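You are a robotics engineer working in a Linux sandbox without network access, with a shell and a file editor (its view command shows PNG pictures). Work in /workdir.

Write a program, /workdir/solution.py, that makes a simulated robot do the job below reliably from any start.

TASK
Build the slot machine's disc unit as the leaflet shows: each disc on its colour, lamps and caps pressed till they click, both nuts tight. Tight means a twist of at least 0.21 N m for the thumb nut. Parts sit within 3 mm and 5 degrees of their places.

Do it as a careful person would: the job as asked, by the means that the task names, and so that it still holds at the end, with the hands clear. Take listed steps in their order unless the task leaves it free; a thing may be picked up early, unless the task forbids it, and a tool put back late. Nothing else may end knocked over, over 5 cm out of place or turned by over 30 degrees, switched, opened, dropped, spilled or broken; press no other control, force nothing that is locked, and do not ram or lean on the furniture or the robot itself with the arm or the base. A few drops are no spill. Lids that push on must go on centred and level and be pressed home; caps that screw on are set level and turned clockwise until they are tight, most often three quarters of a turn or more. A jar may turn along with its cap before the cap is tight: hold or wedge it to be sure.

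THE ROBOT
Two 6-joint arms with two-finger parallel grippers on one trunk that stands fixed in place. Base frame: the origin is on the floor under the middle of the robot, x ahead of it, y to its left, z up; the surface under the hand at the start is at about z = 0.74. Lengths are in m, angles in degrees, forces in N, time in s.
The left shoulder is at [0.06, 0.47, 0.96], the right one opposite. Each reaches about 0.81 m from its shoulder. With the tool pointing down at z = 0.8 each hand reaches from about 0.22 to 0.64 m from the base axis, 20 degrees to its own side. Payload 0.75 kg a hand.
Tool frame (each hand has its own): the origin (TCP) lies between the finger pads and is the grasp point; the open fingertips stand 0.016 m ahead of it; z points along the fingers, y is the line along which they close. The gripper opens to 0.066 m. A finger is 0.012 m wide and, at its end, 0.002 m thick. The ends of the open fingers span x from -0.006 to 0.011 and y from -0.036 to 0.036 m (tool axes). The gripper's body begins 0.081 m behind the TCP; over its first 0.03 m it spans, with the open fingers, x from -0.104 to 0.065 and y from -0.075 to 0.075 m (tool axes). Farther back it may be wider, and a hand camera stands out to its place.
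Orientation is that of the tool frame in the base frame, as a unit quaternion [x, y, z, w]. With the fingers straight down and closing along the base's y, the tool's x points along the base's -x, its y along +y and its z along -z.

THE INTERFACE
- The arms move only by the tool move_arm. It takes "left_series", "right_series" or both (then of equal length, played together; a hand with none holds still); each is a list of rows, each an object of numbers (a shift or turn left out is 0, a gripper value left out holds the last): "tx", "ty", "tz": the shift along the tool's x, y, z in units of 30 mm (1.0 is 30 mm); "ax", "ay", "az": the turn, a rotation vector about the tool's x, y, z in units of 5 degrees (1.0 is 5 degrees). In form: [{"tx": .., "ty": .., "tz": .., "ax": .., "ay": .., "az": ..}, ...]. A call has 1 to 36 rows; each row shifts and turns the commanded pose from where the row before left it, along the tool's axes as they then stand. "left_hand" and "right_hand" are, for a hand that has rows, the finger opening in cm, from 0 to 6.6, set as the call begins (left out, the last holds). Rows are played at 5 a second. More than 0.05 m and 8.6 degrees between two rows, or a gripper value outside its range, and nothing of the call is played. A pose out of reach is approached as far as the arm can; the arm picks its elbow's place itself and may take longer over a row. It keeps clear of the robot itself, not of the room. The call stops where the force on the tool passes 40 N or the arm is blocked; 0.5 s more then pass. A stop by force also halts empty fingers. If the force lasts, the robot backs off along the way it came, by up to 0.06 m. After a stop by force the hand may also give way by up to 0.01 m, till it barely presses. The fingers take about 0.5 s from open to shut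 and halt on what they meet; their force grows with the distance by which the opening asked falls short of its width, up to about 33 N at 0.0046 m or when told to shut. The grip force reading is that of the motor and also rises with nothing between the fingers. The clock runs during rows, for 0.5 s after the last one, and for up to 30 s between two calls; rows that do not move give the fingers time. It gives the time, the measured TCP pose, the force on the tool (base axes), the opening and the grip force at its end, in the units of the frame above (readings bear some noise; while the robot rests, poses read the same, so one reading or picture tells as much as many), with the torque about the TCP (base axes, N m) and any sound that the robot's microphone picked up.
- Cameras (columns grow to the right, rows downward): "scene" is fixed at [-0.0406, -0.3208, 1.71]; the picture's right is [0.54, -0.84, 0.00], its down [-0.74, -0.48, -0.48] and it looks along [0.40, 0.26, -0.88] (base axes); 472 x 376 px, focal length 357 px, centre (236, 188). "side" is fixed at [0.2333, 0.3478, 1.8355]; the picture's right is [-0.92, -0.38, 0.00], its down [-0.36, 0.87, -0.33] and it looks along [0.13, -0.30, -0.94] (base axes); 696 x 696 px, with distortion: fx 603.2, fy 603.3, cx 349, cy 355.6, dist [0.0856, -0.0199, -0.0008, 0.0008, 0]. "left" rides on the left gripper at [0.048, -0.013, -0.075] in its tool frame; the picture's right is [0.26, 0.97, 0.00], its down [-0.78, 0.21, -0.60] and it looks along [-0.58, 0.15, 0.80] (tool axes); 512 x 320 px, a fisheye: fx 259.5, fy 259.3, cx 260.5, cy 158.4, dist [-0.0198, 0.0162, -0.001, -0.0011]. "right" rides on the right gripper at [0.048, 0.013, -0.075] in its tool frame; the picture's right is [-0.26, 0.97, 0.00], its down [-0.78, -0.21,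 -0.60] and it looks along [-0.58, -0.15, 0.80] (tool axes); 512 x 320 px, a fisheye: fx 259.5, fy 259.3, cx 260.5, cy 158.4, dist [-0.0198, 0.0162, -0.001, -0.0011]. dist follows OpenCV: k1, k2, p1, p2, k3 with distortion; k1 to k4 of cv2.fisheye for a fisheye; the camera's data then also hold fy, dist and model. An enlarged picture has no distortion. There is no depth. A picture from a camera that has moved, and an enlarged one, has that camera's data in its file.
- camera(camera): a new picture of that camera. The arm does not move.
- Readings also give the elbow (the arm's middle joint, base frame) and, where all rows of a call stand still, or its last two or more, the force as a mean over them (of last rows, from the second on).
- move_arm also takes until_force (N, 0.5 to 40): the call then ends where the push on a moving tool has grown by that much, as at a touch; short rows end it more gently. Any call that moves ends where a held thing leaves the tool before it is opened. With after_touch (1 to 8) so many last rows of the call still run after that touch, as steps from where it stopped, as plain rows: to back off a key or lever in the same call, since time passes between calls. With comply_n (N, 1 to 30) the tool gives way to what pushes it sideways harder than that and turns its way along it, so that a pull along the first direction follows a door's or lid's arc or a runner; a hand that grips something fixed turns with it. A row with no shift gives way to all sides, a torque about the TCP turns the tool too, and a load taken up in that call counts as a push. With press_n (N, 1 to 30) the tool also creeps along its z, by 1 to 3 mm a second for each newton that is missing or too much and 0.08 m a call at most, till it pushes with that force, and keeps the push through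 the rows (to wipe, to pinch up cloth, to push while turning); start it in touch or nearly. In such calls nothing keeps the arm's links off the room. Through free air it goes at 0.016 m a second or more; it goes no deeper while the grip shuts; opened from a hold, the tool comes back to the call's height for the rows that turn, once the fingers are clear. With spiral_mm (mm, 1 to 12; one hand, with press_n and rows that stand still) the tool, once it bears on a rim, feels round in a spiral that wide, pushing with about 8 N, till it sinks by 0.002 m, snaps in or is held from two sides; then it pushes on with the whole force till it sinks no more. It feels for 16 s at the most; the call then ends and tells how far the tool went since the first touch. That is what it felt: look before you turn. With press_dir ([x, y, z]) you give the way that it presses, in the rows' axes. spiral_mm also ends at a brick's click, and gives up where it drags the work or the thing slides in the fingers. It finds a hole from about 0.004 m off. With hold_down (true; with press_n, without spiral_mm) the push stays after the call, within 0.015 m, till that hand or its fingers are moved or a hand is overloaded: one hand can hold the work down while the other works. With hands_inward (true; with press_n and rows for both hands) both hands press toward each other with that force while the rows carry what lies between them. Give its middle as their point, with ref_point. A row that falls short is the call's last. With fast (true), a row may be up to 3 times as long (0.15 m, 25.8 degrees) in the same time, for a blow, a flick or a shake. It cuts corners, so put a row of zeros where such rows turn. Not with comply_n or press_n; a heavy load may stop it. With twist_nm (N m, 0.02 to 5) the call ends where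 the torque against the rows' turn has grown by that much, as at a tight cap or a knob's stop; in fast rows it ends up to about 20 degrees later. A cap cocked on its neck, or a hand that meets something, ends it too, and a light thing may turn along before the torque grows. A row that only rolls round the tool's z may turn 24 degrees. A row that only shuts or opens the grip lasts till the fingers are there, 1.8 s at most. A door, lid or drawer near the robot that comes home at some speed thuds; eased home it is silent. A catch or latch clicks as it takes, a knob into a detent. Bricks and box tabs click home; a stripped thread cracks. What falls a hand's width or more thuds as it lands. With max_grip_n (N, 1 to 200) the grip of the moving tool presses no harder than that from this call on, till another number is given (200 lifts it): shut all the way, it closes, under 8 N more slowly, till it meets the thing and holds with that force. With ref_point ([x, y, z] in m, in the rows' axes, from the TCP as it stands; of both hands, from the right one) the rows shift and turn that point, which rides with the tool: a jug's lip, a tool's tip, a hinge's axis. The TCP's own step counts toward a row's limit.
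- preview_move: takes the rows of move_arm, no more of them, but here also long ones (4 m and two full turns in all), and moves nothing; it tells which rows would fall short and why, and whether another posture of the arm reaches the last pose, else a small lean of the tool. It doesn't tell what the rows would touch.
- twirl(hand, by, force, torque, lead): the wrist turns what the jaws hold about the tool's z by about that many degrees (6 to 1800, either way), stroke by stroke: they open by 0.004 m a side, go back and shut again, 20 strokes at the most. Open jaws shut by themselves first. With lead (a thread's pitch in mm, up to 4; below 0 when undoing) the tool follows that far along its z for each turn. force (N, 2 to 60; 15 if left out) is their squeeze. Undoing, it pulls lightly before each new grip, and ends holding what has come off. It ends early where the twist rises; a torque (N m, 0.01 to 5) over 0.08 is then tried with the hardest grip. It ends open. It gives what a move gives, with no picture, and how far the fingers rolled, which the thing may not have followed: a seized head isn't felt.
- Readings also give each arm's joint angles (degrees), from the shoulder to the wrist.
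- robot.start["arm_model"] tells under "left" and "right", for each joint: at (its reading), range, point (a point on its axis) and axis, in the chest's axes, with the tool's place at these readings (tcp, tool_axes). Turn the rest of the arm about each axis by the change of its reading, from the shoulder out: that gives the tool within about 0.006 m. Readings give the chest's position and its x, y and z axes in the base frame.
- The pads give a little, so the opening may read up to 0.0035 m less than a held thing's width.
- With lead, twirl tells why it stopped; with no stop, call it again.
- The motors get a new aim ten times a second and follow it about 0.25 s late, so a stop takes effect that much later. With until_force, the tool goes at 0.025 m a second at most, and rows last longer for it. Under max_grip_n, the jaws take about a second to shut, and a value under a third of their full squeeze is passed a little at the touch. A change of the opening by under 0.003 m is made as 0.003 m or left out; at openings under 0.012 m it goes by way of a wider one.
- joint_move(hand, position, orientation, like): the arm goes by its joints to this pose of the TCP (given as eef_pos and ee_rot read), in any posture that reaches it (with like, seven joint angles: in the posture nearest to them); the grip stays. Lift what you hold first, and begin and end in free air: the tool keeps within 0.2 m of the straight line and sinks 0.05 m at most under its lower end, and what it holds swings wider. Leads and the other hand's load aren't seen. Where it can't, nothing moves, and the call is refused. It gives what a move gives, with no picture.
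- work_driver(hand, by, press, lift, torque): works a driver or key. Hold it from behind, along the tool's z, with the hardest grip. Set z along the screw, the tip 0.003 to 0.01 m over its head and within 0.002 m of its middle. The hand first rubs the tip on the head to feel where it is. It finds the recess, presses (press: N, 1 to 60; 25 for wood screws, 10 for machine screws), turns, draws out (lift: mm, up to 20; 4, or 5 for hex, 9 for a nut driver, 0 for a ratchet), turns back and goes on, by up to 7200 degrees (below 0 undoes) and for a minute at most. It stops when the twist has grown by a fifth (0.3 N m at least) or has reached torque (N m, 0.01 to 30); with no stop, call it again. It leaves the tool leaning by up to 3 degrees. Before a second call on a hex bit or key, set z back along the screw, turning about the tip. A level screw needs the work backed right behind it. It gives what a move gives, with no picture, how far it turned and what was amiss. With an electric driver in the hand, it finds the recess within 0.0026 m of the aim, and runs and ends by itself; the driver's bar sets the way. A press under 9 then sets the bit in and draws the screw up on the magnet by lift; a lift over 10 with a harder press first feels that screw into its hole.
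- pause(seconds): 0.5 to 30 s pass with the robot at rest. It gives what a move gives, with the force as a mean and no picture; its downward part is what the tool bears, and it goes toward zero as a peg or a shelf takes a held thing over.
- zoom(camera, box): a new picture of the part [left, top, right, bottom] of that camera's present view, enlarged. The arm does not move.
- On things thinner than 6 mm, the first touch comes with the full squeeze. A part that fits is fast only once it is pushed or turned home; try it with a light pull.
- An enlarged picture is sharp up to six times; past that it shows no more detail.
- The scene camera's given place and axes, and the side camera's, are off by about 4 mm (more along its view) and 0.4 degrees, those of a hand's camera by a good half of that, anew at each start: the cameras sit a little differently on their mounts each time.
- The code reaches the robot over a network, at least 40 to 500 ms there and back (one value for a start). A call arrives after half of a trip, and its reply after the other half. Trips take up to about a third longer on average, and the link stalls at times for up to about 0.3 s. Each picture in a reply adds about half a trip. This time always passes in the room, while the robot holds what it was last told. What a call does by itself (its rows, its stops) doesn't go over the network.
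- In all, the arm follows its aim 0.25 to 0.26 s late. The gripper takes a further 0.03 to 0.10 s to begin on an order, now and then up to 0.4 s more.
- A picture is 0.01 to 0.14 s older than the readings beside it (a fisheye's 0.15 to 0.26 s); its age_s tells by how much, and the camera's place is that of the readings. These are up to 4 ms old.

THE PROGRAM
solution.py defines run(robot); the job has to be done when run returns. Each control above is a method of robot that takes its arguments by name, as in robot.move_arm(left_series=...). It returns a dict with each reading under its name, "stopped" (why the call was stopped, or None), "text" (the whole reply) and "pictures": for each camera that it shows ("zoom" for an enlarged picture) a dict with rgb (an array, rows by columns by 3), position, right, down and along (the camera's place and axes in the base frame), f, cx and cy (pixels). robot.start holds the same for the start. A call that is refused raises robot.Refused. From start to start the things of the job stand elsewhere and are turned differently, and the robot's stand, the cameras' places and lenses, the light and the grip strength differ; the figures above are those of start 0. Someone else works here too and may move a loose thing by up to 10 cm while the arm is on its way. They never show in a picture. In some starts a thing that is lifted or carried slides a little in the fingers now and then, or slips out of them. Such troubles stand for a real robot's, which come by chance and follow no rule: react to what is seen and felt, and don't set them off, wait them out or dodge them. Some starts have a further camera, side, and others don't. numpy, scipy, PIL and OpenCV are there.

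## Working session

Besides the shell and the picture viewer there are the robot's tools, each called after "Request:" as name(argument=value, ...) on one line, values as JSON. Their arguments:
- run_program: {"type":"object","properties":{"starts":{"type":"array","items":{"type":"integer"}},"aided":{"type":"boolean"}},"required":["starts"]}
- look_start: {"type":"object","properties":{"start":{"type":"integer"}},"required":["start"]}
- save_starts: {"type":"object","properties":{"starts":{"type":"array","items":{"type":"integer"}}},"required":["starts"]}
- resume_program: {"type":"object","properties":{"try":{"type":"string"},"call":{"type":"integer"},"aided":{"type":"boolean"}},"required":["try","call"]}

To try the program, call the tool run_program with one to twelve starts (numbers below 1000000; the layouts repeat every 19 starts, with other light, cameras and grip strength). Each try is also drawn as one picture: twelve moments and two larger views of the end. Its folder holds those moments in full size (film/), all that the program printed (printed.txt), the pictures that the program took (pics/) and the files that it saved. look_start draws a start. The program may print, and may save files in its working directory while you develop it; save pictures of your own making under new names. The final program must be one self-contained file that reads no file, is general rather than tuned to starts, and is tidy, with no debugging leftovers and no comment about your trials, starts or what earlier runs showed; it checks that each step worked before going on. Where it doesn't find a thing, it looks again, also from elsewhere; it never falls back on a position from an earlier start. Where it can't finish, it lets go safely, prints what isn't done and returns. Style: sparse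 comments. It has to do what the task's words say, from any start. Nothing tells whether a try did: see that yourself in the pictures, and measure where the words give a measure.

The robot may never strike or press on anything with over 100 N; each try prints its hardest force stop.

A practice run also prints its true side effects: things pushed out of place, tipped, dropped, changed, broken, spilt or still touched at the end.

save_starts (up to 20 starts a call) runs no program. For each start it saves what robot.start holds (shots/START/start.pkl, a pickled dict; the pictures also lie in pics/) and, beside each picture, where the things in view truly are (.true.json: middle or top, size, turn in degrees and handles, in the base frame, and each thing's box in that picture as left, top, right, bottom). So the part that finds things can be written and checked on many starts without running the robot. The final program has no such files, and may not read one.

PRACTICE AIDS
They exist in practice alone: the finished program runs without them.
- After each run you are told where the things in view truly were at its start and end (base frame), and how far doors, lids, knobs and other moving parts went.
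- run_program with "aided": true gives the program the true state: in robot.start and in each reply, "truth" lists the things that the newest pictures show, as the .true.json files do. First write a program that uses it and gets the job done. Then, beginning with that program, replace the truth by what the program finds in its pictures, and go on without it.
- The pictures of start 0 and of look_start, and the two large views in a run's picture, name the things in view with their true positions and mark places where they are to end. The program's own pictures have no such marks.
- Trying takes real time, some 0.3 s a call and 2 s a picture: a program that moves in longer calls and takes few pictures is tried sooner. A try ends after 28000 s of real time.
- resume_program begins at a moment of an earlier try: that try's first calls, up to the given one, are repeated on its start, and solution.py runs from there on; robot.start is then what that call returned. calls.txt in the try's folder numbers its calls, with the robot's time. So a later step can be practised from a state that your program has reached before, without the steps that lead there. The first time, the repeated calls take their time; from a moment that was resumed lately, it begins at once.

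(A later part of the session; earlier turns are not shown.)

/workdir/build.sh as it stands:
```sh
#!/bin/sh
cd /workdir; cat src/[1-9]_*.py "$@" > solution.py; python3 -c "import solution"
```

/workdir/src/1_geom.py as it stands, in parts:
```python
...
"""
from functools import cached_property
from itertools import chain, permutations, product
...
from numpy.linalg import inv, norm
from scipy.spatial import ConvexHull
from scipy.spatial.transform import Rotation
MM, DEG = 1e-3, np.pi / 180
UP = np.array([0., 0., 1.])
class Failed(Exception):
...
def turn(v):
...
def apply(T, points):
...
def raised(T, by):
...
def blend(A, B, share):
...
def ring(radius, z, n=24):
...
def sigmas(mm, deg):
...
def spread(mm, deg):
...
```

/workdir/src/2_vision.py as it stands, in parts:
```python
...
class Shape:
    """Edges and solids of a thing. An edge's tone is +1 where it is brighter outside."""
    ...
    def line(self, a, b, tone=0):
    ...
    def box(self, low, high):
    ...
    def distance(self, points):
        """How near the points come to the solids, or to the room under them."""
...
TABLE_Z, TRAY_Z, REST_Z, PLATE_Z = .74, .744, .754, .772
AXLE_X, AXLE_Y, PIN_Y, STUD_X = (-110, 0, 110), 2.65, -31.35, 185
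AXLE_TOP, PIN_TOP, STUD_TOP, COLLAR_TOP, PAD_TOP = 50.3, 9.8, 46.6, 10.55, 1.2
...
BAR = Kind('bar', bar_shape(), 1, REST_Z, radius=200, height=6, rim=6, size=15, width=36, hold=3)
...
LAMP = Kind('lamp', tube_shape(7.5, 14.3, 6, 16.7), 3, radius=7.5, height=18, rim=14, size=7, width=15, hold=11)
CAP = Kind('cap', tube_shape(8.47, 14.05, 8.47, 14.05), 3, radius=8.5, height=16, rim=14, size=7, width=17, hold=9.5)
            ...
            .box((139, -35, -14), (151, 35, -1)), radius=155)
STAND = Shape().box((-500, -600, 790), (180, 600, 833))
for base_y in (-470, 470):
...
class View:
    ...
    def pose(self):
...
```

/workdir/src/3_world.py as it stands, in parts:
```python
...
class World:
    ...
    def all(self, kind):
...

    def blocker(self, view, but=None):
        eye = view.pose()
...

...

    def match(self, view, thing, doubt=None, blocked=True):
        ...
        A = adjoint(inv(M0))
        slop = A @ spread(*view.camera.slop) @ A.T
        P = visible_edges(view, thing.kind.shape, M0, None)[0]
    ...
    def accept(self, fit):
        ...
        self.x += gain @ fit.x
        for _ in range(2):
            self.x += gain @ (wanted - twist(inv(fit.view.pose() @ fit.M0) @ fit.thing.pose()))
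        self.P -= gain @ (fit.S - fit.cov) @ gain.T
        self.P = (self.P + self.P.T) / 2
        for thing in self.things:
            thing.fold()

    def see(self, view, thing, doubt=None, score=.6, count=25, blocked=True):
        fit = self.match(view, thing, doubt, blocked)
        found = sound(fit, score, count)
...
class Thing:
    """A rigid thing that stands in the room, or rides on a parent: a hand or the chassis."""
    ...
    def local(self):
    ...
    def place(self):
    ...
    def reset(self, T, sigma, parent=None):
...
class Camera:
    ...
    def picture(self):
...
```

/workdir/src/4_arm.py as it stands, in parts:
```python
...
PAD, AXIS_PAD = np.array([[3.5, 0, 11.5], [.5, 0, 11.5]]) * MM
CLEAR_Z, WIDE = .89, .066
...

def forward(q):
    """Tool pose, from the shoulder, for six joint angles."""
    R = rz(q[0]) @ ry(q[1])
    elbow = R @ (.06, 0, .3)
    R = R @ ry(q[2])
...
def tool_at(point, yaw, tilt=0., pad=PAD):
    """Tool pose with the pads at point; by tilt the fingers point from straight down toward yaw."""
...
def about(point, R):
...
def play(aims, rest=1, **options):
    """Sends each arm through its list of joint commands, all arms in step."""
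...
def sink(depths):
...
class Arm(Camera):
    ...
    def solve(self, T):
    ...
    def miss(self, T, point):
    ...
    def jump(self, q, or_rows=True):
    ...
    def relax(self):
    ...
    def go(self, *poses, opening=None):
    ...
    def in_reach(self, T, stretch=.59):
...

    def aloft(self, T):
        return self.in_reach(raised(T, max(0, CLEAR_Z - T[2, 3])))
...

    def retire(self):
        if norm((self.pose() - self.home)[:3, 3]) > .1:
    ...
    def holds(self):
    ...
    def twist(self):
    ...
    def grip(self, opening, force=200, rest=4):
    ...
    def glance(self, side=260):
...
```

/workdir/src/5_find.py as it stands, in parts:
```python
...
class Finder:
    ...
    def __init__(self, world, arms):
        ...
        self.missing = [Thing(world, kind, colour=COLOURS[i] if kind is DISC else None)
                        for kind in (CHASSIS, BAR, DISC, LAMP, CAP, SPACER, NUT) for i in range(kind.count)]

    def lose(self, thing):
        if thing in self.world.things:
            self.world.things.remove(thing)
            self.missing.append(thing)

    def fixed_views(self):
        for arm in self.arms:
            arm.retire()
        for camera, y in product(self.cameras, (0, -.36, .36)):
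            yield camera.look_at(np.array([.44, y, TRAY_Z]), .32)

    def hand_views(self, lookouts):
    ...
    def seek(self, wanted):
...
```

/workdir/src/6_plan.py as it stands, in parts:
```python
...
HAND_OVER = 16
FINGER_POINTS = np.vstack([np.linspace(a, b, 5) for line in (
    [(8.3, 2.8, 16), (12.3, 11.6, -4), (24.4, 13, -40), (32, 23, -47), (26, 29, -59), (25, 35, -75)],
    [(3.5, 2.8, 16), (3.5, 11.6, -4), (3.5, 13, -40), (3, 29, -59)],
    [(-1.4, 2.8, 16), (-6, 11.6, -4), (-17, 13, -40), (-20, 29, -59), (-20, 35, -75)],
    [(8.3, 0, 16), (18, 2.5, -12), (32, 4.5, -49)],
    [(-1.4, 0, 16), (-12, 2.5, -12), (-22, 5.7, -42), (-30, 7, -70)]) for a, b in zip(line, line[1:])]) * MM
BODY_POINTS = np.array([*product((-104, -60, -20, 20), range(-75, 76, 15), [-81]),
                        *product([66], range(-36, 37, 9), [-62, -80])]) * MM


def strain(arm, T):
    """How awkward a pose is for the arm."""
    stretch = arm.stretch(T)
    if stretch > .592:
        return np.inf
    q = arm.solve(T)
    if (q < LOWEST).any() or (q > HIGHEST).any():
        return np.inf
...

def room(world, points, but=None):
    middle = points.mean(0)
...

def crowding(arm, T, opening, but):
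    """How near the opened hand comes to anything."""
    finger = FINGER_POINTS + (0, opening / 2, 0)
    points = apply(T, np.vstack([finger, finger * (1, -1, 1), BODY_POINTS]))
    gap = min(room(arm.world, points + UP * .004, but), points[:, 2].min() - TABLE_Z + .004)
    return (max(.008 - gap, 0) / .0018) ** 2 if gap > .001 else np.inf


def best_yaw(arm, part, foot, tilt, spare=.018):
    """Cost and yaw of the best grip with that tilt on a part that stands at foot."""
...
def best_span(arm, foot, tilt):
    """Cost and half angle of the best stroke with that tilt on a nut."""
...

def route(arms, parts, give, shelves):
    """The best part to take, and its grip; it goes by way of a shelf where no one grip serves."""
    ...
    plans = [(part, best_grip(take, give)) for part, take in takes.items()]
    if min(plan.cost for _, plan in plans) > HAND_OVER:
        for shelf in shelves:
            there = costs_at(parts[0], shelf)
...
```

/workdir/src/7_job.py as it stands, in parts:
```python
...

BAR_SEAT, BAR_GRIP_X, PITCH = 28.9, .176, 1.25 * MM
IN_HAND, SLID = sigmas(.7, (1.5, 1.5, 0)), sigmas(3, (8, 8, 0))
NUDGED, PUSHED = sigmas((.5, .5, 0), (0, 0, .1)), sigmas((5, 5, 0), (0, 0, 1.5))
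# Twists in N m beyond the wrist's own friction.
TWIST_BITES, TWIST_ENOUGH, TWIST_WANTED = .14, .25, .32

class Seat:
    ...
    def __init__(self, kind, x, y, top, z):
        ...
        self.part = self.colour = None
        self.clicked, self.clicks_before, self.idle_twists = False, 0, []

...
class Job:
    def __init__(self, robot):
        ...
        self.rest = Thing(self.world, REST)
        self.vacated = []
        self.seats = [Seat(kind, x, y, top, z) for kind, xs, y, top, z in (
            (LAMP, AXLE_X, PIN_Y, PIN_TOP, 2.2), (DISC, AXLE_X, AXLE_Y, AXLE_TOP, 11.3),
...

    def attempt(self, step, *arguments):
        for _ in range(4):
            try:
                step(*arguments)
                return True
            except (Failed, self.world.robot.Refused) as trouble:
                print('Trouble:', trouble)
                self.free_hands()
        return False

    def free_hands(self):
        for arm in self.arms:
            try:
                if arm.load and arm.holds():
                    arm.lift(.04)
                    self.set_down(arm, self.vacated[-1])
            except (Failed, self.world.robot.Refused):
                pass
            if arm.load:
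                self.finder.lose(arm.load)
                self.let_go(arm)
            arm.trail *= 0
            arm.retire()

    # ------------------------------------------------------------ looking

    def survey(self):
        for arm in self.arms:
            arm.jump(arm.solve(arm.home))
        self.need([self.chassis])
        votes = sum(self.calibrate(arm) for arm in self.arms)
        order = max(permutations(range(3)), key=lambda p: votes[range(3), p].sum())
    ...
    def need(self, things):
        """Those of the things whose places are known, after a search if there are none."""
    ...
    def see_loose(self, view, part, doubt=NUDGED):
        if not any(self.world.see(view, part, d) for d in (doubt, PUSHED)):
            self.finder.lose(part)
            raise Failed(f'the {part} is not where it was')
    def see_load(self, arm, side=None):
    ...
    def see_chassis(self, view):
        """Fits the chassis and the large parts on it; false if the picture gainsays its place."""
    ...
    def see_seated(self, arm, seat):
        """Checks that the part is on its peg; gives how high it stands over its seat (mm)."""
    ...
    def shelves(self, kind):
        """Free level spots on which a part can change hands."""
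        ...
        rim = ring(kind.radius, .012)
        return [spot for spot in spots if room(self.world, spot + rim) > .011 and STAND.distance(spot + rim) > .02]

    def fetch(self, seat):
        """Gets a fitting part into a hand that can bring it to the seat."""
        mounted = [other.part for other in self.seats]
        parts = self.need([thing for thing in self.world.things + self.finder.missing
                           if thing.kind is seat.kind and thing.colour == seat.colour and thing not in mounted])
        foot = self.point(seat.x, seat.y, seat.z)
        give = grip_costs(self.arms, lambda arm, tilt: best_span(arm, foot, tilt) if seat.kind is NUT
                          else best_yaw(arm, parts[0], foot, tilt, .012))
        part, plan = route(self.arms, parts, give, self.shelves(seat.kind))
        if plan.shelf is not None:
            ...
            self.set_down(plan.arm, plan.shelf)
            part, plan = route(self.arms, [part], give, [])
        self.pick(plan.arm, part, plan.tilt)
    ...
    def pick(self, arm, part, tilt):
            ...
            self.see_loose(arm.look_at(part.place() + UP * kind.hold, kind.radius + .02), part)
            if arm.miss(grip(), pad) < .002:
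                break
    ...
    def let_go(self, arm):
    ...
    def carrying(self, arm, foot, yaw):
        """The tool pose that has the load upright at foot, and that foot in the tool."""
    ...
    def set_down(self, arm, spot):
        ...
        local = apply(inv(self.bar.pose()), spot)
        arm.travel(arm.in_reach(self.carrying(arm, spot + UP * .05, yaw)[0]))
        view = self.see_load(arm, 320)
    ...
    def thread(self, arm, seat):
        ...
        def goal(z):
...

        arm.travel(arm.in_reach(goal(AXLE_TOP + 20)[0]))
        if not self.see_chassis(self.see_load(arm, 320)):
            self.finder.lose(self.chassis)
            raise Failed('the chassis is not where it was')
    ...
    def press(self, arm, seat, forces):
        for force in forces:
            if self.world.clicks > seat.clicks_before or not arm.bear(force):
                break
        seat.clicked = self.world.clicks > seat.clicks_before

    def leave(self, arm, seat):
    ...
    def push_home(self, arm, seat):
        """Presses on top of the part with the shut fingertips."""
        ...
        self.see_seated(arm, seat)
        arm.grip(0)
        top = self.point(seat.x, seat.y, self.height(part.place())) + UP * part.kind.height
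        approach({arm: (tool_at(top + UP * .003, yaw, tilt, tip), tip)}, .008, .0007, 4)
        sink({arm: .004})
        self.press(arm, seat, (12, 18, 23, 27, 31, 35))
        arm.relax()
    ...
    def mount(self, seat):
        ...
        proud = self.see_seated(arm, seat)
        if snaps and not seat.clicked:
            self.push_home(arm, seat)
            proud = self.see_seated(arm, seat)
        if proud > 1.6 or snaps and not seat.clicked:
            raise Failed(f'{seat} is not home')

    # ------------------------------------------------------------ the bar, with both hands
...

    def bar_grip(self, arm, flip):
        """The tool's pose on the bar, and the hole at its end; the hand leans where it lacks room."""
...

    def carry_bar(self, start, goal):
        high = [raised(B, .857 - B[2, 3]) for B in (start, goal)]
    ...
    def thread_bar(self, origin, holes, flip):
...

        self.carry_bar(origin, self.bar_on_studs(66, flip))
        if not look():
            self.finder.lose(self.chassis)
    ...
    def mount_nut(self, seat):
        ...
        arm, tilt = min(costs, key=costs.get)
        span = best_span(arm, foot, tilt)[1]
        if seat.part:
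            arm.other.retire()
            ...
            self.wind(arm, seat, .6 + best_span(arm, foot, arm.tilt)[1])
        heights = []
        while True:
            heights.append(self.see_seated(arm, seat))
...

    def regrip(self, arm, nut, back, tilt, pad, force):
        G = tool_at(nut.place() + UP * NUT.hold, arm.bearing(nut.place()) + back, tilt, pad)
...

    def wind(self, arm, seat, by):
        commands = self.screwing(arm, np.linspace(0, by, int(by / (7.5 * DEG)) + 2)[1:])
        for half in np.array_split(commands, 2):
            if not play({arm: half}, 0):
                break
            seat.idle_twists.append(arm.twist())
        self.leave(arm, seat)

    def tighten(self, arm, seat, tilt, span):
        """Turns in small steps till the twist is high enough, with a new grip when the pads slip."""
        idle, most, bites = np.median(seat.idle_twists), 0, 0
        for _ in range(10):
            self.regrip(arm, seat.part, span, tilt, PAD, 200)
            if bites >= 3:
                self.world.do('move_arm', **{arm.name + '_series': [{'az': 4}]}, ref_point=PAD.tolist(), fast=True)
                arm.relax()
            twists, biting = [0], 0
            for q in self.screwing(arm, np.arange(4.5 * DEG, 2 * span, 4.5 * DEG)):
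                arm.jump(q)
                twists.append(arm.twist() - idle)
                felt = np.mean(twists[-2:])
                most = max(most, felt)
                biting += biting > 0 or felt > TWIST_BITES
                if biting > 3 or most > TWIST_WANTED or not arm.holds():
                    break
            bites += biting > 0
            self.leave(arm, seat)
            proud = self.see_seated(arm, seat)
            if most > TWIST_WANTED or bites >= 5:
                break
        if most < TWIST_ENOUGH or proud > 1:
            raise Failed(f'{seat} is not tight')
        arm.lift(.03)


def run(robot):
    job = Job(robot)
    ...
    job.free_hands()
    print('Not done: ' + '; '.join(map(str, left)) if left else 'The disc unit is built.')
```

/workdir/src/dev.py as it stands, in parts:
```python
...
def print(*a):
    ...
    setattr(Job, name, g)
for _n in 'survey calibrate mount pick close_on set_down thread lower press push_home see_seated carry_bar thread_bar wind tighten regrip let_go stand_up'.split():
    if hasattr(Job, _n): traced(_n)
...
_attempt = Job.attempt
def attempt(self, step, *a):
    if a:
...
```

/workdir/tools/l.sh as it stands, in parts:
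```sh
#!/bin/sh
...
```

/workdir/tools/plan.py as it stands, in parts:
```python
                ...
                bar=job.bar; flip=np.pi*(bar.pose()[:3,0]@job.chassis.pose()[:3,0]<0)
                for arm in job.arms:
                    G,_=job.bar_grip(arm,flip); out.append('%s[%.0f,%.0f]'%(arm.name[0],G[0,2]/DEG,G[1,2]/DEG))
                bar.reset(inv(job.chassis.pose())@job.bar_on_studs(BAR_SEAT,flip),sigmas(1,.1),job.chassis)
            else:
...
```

```bash
cd /workdir
cd tools && python3 - <<'E'
from ed import *
sub('3_world.py',"slop = A @ spread(*view.camera.slop) @ A.T","slop = A @ spread(*view.camera.slop) @ A.T * (1 if view.dist is None else 30)",
"""    def blocker(self""","""    def room(self, points, but=None):
        middle = points.mean(0)
        return min([STAND.distance(points) - .003] + [
            thing.distance(points) for thing in self.things
            if thing is not but and norm((thing.place() - middle)[:2]) < thing.kind.radius + .15])

    def blocker(self""")
between('6_plan.py','FINGER_POINTS =','\n\ndef strain','')
between('6_plan.py','def room(','def best_yaw','''def crowding(arm, T, opening, but):
    """How near the opened hand comes to anything."""
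    points = apply(T, hand_points(opening))
    gap = min(arm.world.room(points + UP * .004, but), points[:, 2].min() - TABLE_Z + .004)
    return (max(.008 - gap, 0) / .0018) ** 2 if gap > .001 else np.inf


''')
sub('4_arm.py',"""* DEG


def forward(q):""","""* DEG
FINGER_POINTS = np.vstack([np.linspace(a, b, 5) for line in (
    [(8.3, 2.8, 16), (12.3, 11.6, -4), (24.4, 13, -40), (32, 23, -47), (26, 29, -59), (25, 35, -75)],
    [(3.5, 2.8, 16), (3.5, 11.6, -4), (3.5, 13, -40), (3, 29, -59)],
    [(-1.4, 2.8, 16), (-6, 11.6, -4), (-17, 13, -40), (-20, 29, -59), (-20, 35, -75)],
    [(8.3, 0, 16), (18, 2.5, -12), (32, 4.5, -49)],
    [(-1.4, 0, 16), (-12, 2.5, -12), (-22, 5.7, -42), (-30, 7, -70)]) for a, b in zip(line, line[1:])]) * MM
BODY_POINTS = np.array([*product((-104, -60, -20, 20), range(-75, 76, 15), [-81]),
                        *product([66], range(-36, 37, 9), [-62, -80])]) * MM


def hand_points(opening):
    finger = FINGER_POINTS + (0, opening / 2, 0)
    return np.vstack([finger, finger * (1, -1, 1), BODY_POINTS])


def forward(q):""")
between('4_arm.py','    def aloft(','    def retire(','''    def clear_height(self, T):
        """How high the tool passes over a spot; a load is carried no higher than it need be."""
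        if not self.load:
            return CLEAR_Z
        points = apply(T, np.vstack([hand_points(self.load.kind.width),
                                     apply(self.load.local(), ring(self.load.kind.radius, 0))])) - UP * T[2, 3]
        return next((z for z in np.arange(.8, CLEAR_Z, .01) if self.world.room(points + UP * z, self.load) > .018),
                    CLEAR_Z)

    def lift(self, by):
        return self.go(raised(self.pose(), by / 3), self.in_reach(raised(self.pose(), by), .6))

    def travel(self, T, opening=None):
        """Up, over everything on the way, and down to T."""
        here, way = self.pose(), []
        if norm((here - T)[:2, 3]) > .015 or norm(twist(inv(here) @ T)[3:]) > .2:
            qa, qb = self.solve(here), self.solve(T)
            n = int(max(norm((here - T)[:3, 3]) / .03, np.abs(qa - qb).max() / (7 * DEG))) + 1
            way = [self.pose(q) for q in np.linspace(qa, qb, n + 1)]
            heights = maximum_filter1d([self.clear_height(W) for W in way], 3)
            way = [self.in_reach(raised(W, max(0, z - W[2, 3]))) for W, z in zip(way, heights)]
        if not self.go(*way, T, opening=opening):
            raise Failed(f'the {self.load} has slipped' if self.load and not self.holds()
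                         else f'the {self.name} arm was stopped on its way')

''')
sub('1_geom.py',"from scipy.spatial import ConvexHull","from scipy.ndimage import maximum_filter1d\nfrom scipy.spatial import ConvexHull",
"from functools import","from contextlib import suppress\nfrom functools import")
between('7_job.py','    def attempt(','    # ------------------------------------------------------------ looking','''    def attempt(self, step, *arguments):
        for _ in range(5):
            try:
                step(*arguments)
                return True
            except self.troubles as trouble:
                print('Trouble:', trouble)
                self.free_hands()
        return False

    def free_hands(self):
        for arm in self.arms:
            with suppress(*self.troubles):
                if arm.load and arm.holds() and arm.load not in self.mounted():
                    arm.lift(.04)
                    self.set_down(arm, min(self.shelves(arm.load.kind),
                                           key=lambda spot: best_yaw(arm, arm.load, spot, arm.tilt)[0]))
            with suppress(*self.troubles):
                if arm.load:
                    if arm.load not in self.mounted():
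                        self.finder.lose(arm.load)
                    self.let_go(arm)
                arm.trail *= 0
                arm.retire()

    def mounted(self):
        return [seat.part for seat in self.seats]

''')
sub('7_job.py',"""        self.vacated = []
""","""        self.troubles = Failed, robot.Refused
        self.vacated, self.doubts = [], []
""",
"        self.clicked, self.clicks_before, self.idle_twists = False, 0, []","        self.clicks_before, self.idle_twists = 0, []",
"""        if not any(self.world.see(view, part, d) for d in (doubt, PUSHED)):
""","""        if not (any(self.world.see(view, part, d) for d in (doubt, PUSHED))
                or part.kind is BAR and self.world.see(view.camera.picture(), part, doubt)):
""",
"""        return [spot for spot in spots if room(self.world, spot + rim) > .011 and STAND.distance(spot + rim) > .02]
""","""        spots = [spot for spot in spots if self.world.room(spot + rim) > .011 and STAND.distance(spot + rim) > .02]
        if not spots:
            raise Failed(f'there is no room to set a {kind.name} down')
        return spots
""",
"""        mounted = [other.part for other in self.seats]
        parts = self.need([thing for thing in self.world.things + self.finder.missing
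                           if thing.kind is seat.kind and thing.colour == seat.colour and thing not in mounted])
""","""        parts = self.need([thing for thing in self.world.things + self.finder.missing
                           if (thing.kind, thing.colour) == (seat.kind, seat.colour) and thing not in self.mounted()])
""",
"route(self.arms, parts, give, self.shelves(seat.kind))","route(self.arms, parts, give, self.shelves)",
"route(self.arms, [part], give, [])","route(self.arms, [part], give)",
"""        for _ in range(2):
            approach({arm: (grip(), pad)}, kind.height - kind.hold + .008, .0012, 3)""","""        for _ in range(3):
            approach({arm: (raised(grip(), .0005), pad)}, kind.height - kind.hold + .008, .0012, 3)""",
"if arm.miss(grip(), pad) < .002:","if arm.miss(grip(), pad) < .0028:",
"""        arm.lift(.04)
        if not arm.holds():""","""        arm.lift(.025)
        if not arm.holds():""",
"self.carrying(arm, spot + UP * .05, yaw)[0]","self.carrying(arm, spot + UP * .025, yaw)[0]",
"""        arm.travel(arm.in_reach(goal(AXLE_TOP + 20)[0]))
        if not self.see_chassis(self.see_load(arm, 320)):
""","""        arm.travel(arm.in_reach(goal(AXLE_TOP + 16)[0]))
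        if not (self.see_chassis(self.see_load(arm, 320)) or self.see_chassis(arm.picture())):
""",
"""            if self.world.clicks > seat.clicks_before or not arm.bear(force):
                break
        seat.clicked = self.world.clicks > seat.clicks_before
""","""            if self.clicked(seat) or not arm.bear(force):
                break

    def clicked(self, seat):
        return self.world.clicks > seat.clicks_before
""",
"(12, 18, 23, 27, 31, 35)","(12, 17, 21, 25, 28, 31)",
"""        self.need([self.chassis])
        if seat.kind is BAR:""","""        self.finder.recover()
        self.need([self.chassis])
        if seat.kind is BAR:""",
"""        if snaps and not seat.clicked:
            self.push_home(arm, seat)
            proud = self.see_seated(arm, seat)
        if proud > 1.6 or snaps and not seat.clicked:
            raise Failed(f'{seat} is not home')
""","""        for _ in range(2):
            if proud > 2.8 or snaps and not self.clicked(seat):
                self.push_home(arm, seat)
                proud = self.see_seated(arm, seat)
        if proud > 2.8:
            raise Failed(f'{seat} is not home')
        if snaps and not self.clicked(seat):
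            self.doubts.append(f'{seat} was not heard to click')
""",
"        arm.grip(0)\n","        arm.grip(0 if seat.kind in (LAMP, CAP) else .012)\n",
"TWIST_BITES, TWIST_ENOUGH, TWIST_WANTED = .14, .25, .32","TWIST_BITES, TWIST_ENOUGH, TWIST_WANTED = .14, .22, .32",
"""    print('Not done: ' + '; '.join(map(str, left)) if left else 'The disc unit is built.')""",
"""    left += job.doubts
    print('Not done: ' + '; '.join(map(str, left)) if left else 'The disc unit is built.')""")
sub('6_plan.py',"def route(arms, parts, give, shelves):","def route(arms, parts, give, shelves=None):",
"""    if min(plan.cost for _, plan in plans) > HAND_OVER:
        for shelf in shelves:""","""    if shelves and min(plan.cost for _, plan in plans) > HAND_OVER:
        for shelf in shelves(parts[0].kind):""")
sub('5_find.py',"""for i in range(kind.count)]
""","""for i in range(kind.count)]
        self.newly_lost = []
""","""            self.missing.append(thing)
""","""            self.missing.append(thing)
            self.newly_lost.append(thing)

    def recover(self):
        wanted, self.newly_lost = [thing for thing in self.newly_lost if thing in self.missing], []
        if wanted:
            self.seek(wanted)
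""")
# nuts
between('7_job.py','        heights = []\n','    def regrip(','''        heights = [self.see_seated(arm, seat)]
        while heights[-1] > (1.2 if resists else .4):
            if len(heights) > 4 and heights[-1] > heights[-5] - .4:
                raise Failed(f'{seat} does not run down')
            by = min(2 * span, heights[-1] * MM / PITCH * 2 * np.pi)
            self.regrip(arm, seat.part, by / 2, tilt, AXIS_PAD, 20)
            resists = not self.wind(arm, seat, by)
            heights.append(self.see_seated(arm, seat))
        self.tighten(arm, seat, tilt, min(span, 60 * DEG))

''')
sub('7_job.py',"        span = best_span(arm, foot, tilt)[1]\n","        span, resists = best_span(arm, foot, tilt)[1], False\n")
between('7_job.py','    def wind(','\n\ndef run','''    def wind(self, arm, seat, by):
        """One stroke; false if the nut resists."""
        commands = self.screwing(arm, np.linspace(0, by, int(by / (7.5 * DEG)) + 2)[1:])
        for half in np.array_split(commands, 2):
            free = play({arm: half}, 0, twist_nm=TWIST_BITES)
            if not free:
                break
            seat.idle_twists.append(arm.twist())
        self.leave(arm, seat)
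        return free

    def tighten(self, arm, seat, tilt, span):
        """Turns in small steps till the twist is high enough, with a new grip when the pads slip."""
        idle, most, bites = np.median(seat.idle_twists or TWIST_BITES), 0, 0
        for _ in range(10):
            self.regrip(arm, seat.part, span - bites * 8 * DEG, tilt, PAD, 200)
            twists, biting = [0], 0
            for q in self.screwing(arm, np.arange(3 * DEG, 2 * span - bites * 8 * DEG, 3 * DEG)):
                arm.jump(q)
                twists.append(arm.twist() - idle)
                felt = np.mean(twists[-2:])
                most = max(most, felt)
                biting += biting > 0 or felt > TWIST_BITES
                if biting > 4 or most > TWIST_WANTED or not arm.holds():
                    break
            bites += biting > 0
            self.leave(arm, seat)
            proud = self.see_seated(arm, seat)
            if most > TWIST_WANTED or bites >= (4 if most > TWIST_ENOUGH else 6):
                break
        arm.lift(.03)
        if proud > 1.2:
            raise Failed(f'{seat} binds before it is down')
        if most < TWIST_ENOUGH:
            self.doubts.append(f'{seat} took only {most:.2f} N m')
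''')
# bar
between('7_job.py','    def bar_grip(','    def carry_bar(','''    def bar_grip(self, arm, along, places, most_roll):
        """The tool's pose on the bar that suits all its places; the hand leans where it lacks room."""
        end = self.bar_end(arm)
        point, grips = np.array([end * along, 0, BAR.hold]), []
        for tilt, roll in product(np.arange(-10, 31, 10) * DEG, np.arange(-most_roll, most_roll + 1, 3) * DEG):
            G = about(point, turn((roll, 0, 0))) @ tool_at(point, np.pi * (end > 0), tilt, PAD - UP * abs(roll) * .005)
            grips.append((sum(strain(arm, B @ G) + crowding(arm, B @ G, BAR_OPENING, self.bar) + 10 * roll ** 2
                              for B in places), G))
        return min(grips, key=lambda grip: grip[0])

    def bar_end(self, arm):
        return arm.sign * np.sign(self.bar.pose()[1, 0])

    def grasp_bar(self, grips):
        bar = self.bar
        if any(cost == np.inf for cost, _ in grips.values()):
            raise Failed('there is no grip on the bar')
        for arm, (_, G) in grips.items():
            arm.travel(arm.in_reach(raised(bar.pose() @ G, .04)), opening=BAR_OPENING)
            self.see_loose(arm.glance(), bar, PUSHED / 2)
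        for arm, (_, G) in grips.items():
            approach({arm: (raised(bar.pose() @ G, .012), PAD)}, .01, .001, 4)
            self.see_loose(arm.glance(), bar)
            sink({arm: (arm.pose() - bar.pose() @ G)[2, 3]})
            arm.relax()
        for force, rest in ((8, 6), (200, 3)):
            play({arm: [] for arm in grips}, rest, max_grip_n=force, **{arm.name + '_hand': 0 for arm in grips})

    def release_bar(self, arms):
        for arm in arms:
            arm.load = None
            arm.relax()
        play({arm: [] for arm in arms}, 4, **{arm.name + '_hand': BAR_OPENING * 100 for arm in arms})
        for arm in arms:
            arm.lift(.04)

    def shift_bar(self):
        """Moves the bar out on its rest, where the robot's stand leaves too little room for the hands."""
        grips = {arm: self.bar_grip(arm, 0, [self.bar.pose()], 24) for arm in self.arms}
        arm = min(grips, key=lambda arm: grips[arm][0])
        arm.other.retire()
        self.grasp_bar({arm: grips[arm]})
        rest = self.rest.pose()
        shift = pose(p=(apply(rest, (0, .024 * np.sign(rest[0, 1]), 0)) - self.bar.place()) * (1, 1, 0))
        arm.go(*[blend(arm.pose(), shift @ arm.pose(), share) for share in np.linspace(.1, 1, 6)])
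        self.bar.reset(shift @ self.bar.pose(), sigmas((2, 2, .5), (.2, .2, 1)))
        self.release_bar([arm])
        self.see_loose(arm.glance(320), self.bar)
        arm.retire()

    def mount_bar(self, seat):
        bar, = self.need([self.bar])
        flip = np.pi * (bar.pose()[:3, 0] @ self.chassis.pose()[:3, 0] < 0)
        holes = {arm: np.array([self.bar_end(arm) * STUD_X * MM, 0, 0]) for arm in self.arms}

        def grips():
            return {arm: self.bar_grip(arm, BAR_GRIP_X, (bar.pose(), self.bar_on_studs(BAR_SEAT, flip)), 15)
                    for arm in self.arms}

        if not bar.parent and min(apply(bar.pose(), hole)[0] for hole in holes.values()) < STAND_X + .052:
            self.shift_bar()
        self.grasp_bar(grips())
        origin = bar.pose()
        for arm in self.arms:
            arm.load = Thing(self.world, BAR)
            arm.load.reset(inv(arm.pose()) @ origin, sigmas(.7, 1), arm)
        self.world.things.remove(bar)
        try:
            self.thread_bar(origin, holes, flip)
            bar.reset(inv(self.chassis.pose()) @ self.bar_on_studs(BAR_SEAT, flip), sigmas(1, .3), self.chassis)
        except self.troubles:
            if all(arm.holds() for arm in self.arms):
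                self.carry_bar(self.arms[0].load.pose(), origin)
            raise
        finally:
            self.world.things.append(bar)
            self.release_bar(self.arms)
        for arm in self.arms:
            view = arm.glance()
            self.see_loose(view, bar)
            self.see_chassis(view)
        if max(norm(apply(bar.pose() - self.bar_on_studs(BAR_SEAT, flip), hole)) for hole in holes.values()) > .0025:
            raise Failed('the bar does not lie on the spacers')
        seat.part = bar

''')
sub('7_job.py',"BAR_SEAT, BAR_GRIP_X, PITCH = 28.9, .176, 1.25 * MM","BAR_SEAT, BAR_GRIP_X, BAR_OPENING, PITCH = 28.9, .176, .045, 1.25 * MM",
"""        self.carry_bar(origin, self.bar_on_studs(66, flip))
""","""        if not all(arm.holds() for arm in self.arms):
            raise Failed('the fingers missed the bar')
        self.carry_bar(origin, self.bar_on_studs(66, flip))
""")
sub('2_vision.py',"STAND = Shape().box((-500, -600, 790), (180, 600, 833))","STAND_X = .18\nSTAND = Shape().box((-500, -600, 790), (STAND_X / MM, 600, 833))")
sub('dev.py',"let_go stand_up","let_go stand_up shift_bar grasp_bar")
E
cd ..; ./build.sh; python3 - <<'E'
import re
s=open('tools/plan.py').read()
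s=s.replace("""                for arm in job.arms:
                    G,_=job.bar_grip(arm,flip); out.append('%s[%.0f,%.0f]'%(arm.name[0],G[0,2]/DEG,G[1,2]/DEG))
""","""                if apply(bar.pose(),[(.185,0,0),(-.185,0,0)])[:,0].min()<STAND_X+.052:
                    for arm in job.arms:
                        c,G=job.bar_grip(arm,0,[bar.pose()],24); out.append('shift%s[%.0f,%.0f](%.0f)'%(arm.name[0],G[0,2]/DEG,G[1,2]/DEG,c))
                    bar.reset(bar.pose()@pose(p=(0,.024*np.sign(bar.pose()[0,1]),0)),sigmas(1,.1))
                for arm in job.arms:
                    c,G=job.bar_grip(arm,BAR_GRIP_X,(bar.pose(),job.bar_on_studs(BAR_SEAT,flip)),15); out.append('%s[%.0f,%.0f](%.0f)'%(arm.name[0],G[0,2]/DEG,G[1,2]/DEG,c))
""")
open('tools/plan.py','w').write(s)
E
python3 tools/plan.py $(seq 0 18) | sed 's/cpu.*|ba/ba/'
```

```text
0 ba l[10,6](2)r[-0,0](0) |nu r+0(0)(5) |nu r+20(5)>0.38,0.04,0>l+0(0)(13)
1 ba l[-10,0](1)r[-0,3](0) |nu r+20(2)>0.35,0.08,0>l+0(2)(5) |nu r+0(0)(5)
2 ba shiftl[0,0](0)shiftr[-0,0](0)l[-10,-6](1)r[-0,0](0) |nu r+5(0)>0.32,0.01,0>l+0(0)(5) |nu r+0(0)(5)
3 ba l[0,0](0)r[-0,0](0) |nu r+0(0)>0.32,0.00,0>l+0(1)(5) |nu r+0(1)(5)
4 ba l[0,0](0)r[-0,0](0) |nu r+5(1)>0.36,0.00,0>l+0(2)(5) |nu r+0(1)(5)
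5 ba shiftl[0,0](0)shiftr[-10,0](0)l[0,0](0)r[10,-9](2) |nu r+0(0)>0.28,-0.01,0>l+0(0)(5) |nu r+0(0)(5)
6 ba l[0,0](0)r[-0,0](0) |nu r+5(0)>0.34,-0.00,0>l+0(1)(5) |nu r+0(0)(5)
7 ba l[0,0](0)r[-0,0](0) |nu r+10(2)>0.35,0.03,0>l+0(0)(5) |nu r+0(1)(5)
8 ba l[0,12](4)r[-10,3](1) |nu r+0(0)(11) |nu r+10(3)>0.39,-0.01,0>l+15(1)(27)
9 ba l[0,0](0)r[-0,0](0) |nu r+10(1)>0.35,0.03,0>l+0(0)(5) |nu r+0(0)(5)
10 ba l[0,0](0)r[-0,-3](0) |nu r-5(0)>0.30,-0.03,0>l+0(1)(5) |nu r-5(2)(7)
11 ba l[0,0](0)r[-0,0](0) |nu r+10(0)>0.34,0.04,0>l+0(0)(5) |nu r+0(0)(5)
12 ba shiftl[0,0](0)shiftr[-0,0](0)l[0,6](1)r[10,-6](1) |nu r-15(1)>0.29,-0.04,0>l+0(3)(5) |nu r-20(2)(16)
13 ba l[0,0](0)r[-0,0](0) |nu r+20(3)>0.38,0.04,0>l+0(0)(5) |nu r-5(2)(7)
14 ba shiftl[0,-15](2)shiftr[-20,-17](7)l[0,-6](1)r[-0,0](0) |nu r-5(0)>0.26,0.02,0>l+0(2)(5) |nu r+0(0)(5)
15 ba shiftl[0,0](0)shiftr[-0,0](0)l[0,0](0)r[-0,-6](0) |nu r-15(12)>0.29,-0.04,0>l+5(1)(7) |nu r-25(5)(21)
16 ba l[0,0](0)r[-0,0](0) |nu r+10(1)>0.35,0.03,0>l+0(0)(5) |nu r+0(0)(5)
17 ba l[0,-3](0)r[-0,-3](0) |nu r-5(0)>0.29,-0.02,0>l+0(0)(5) |nu r+0(2)(5)
18 ba l[0,3](0)r[-0,0](0) |nu r+25(3)>0.40,0.06,0>l+0(0)(5) |nu r+0(1)(5)
```

```bash
cd /workdir && ./build.sh src/dev.py && grep -c "def shift_bar" solution.py && ls runs | tail -3
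```

```text
1
021_start9
022_start6
023_start9
```

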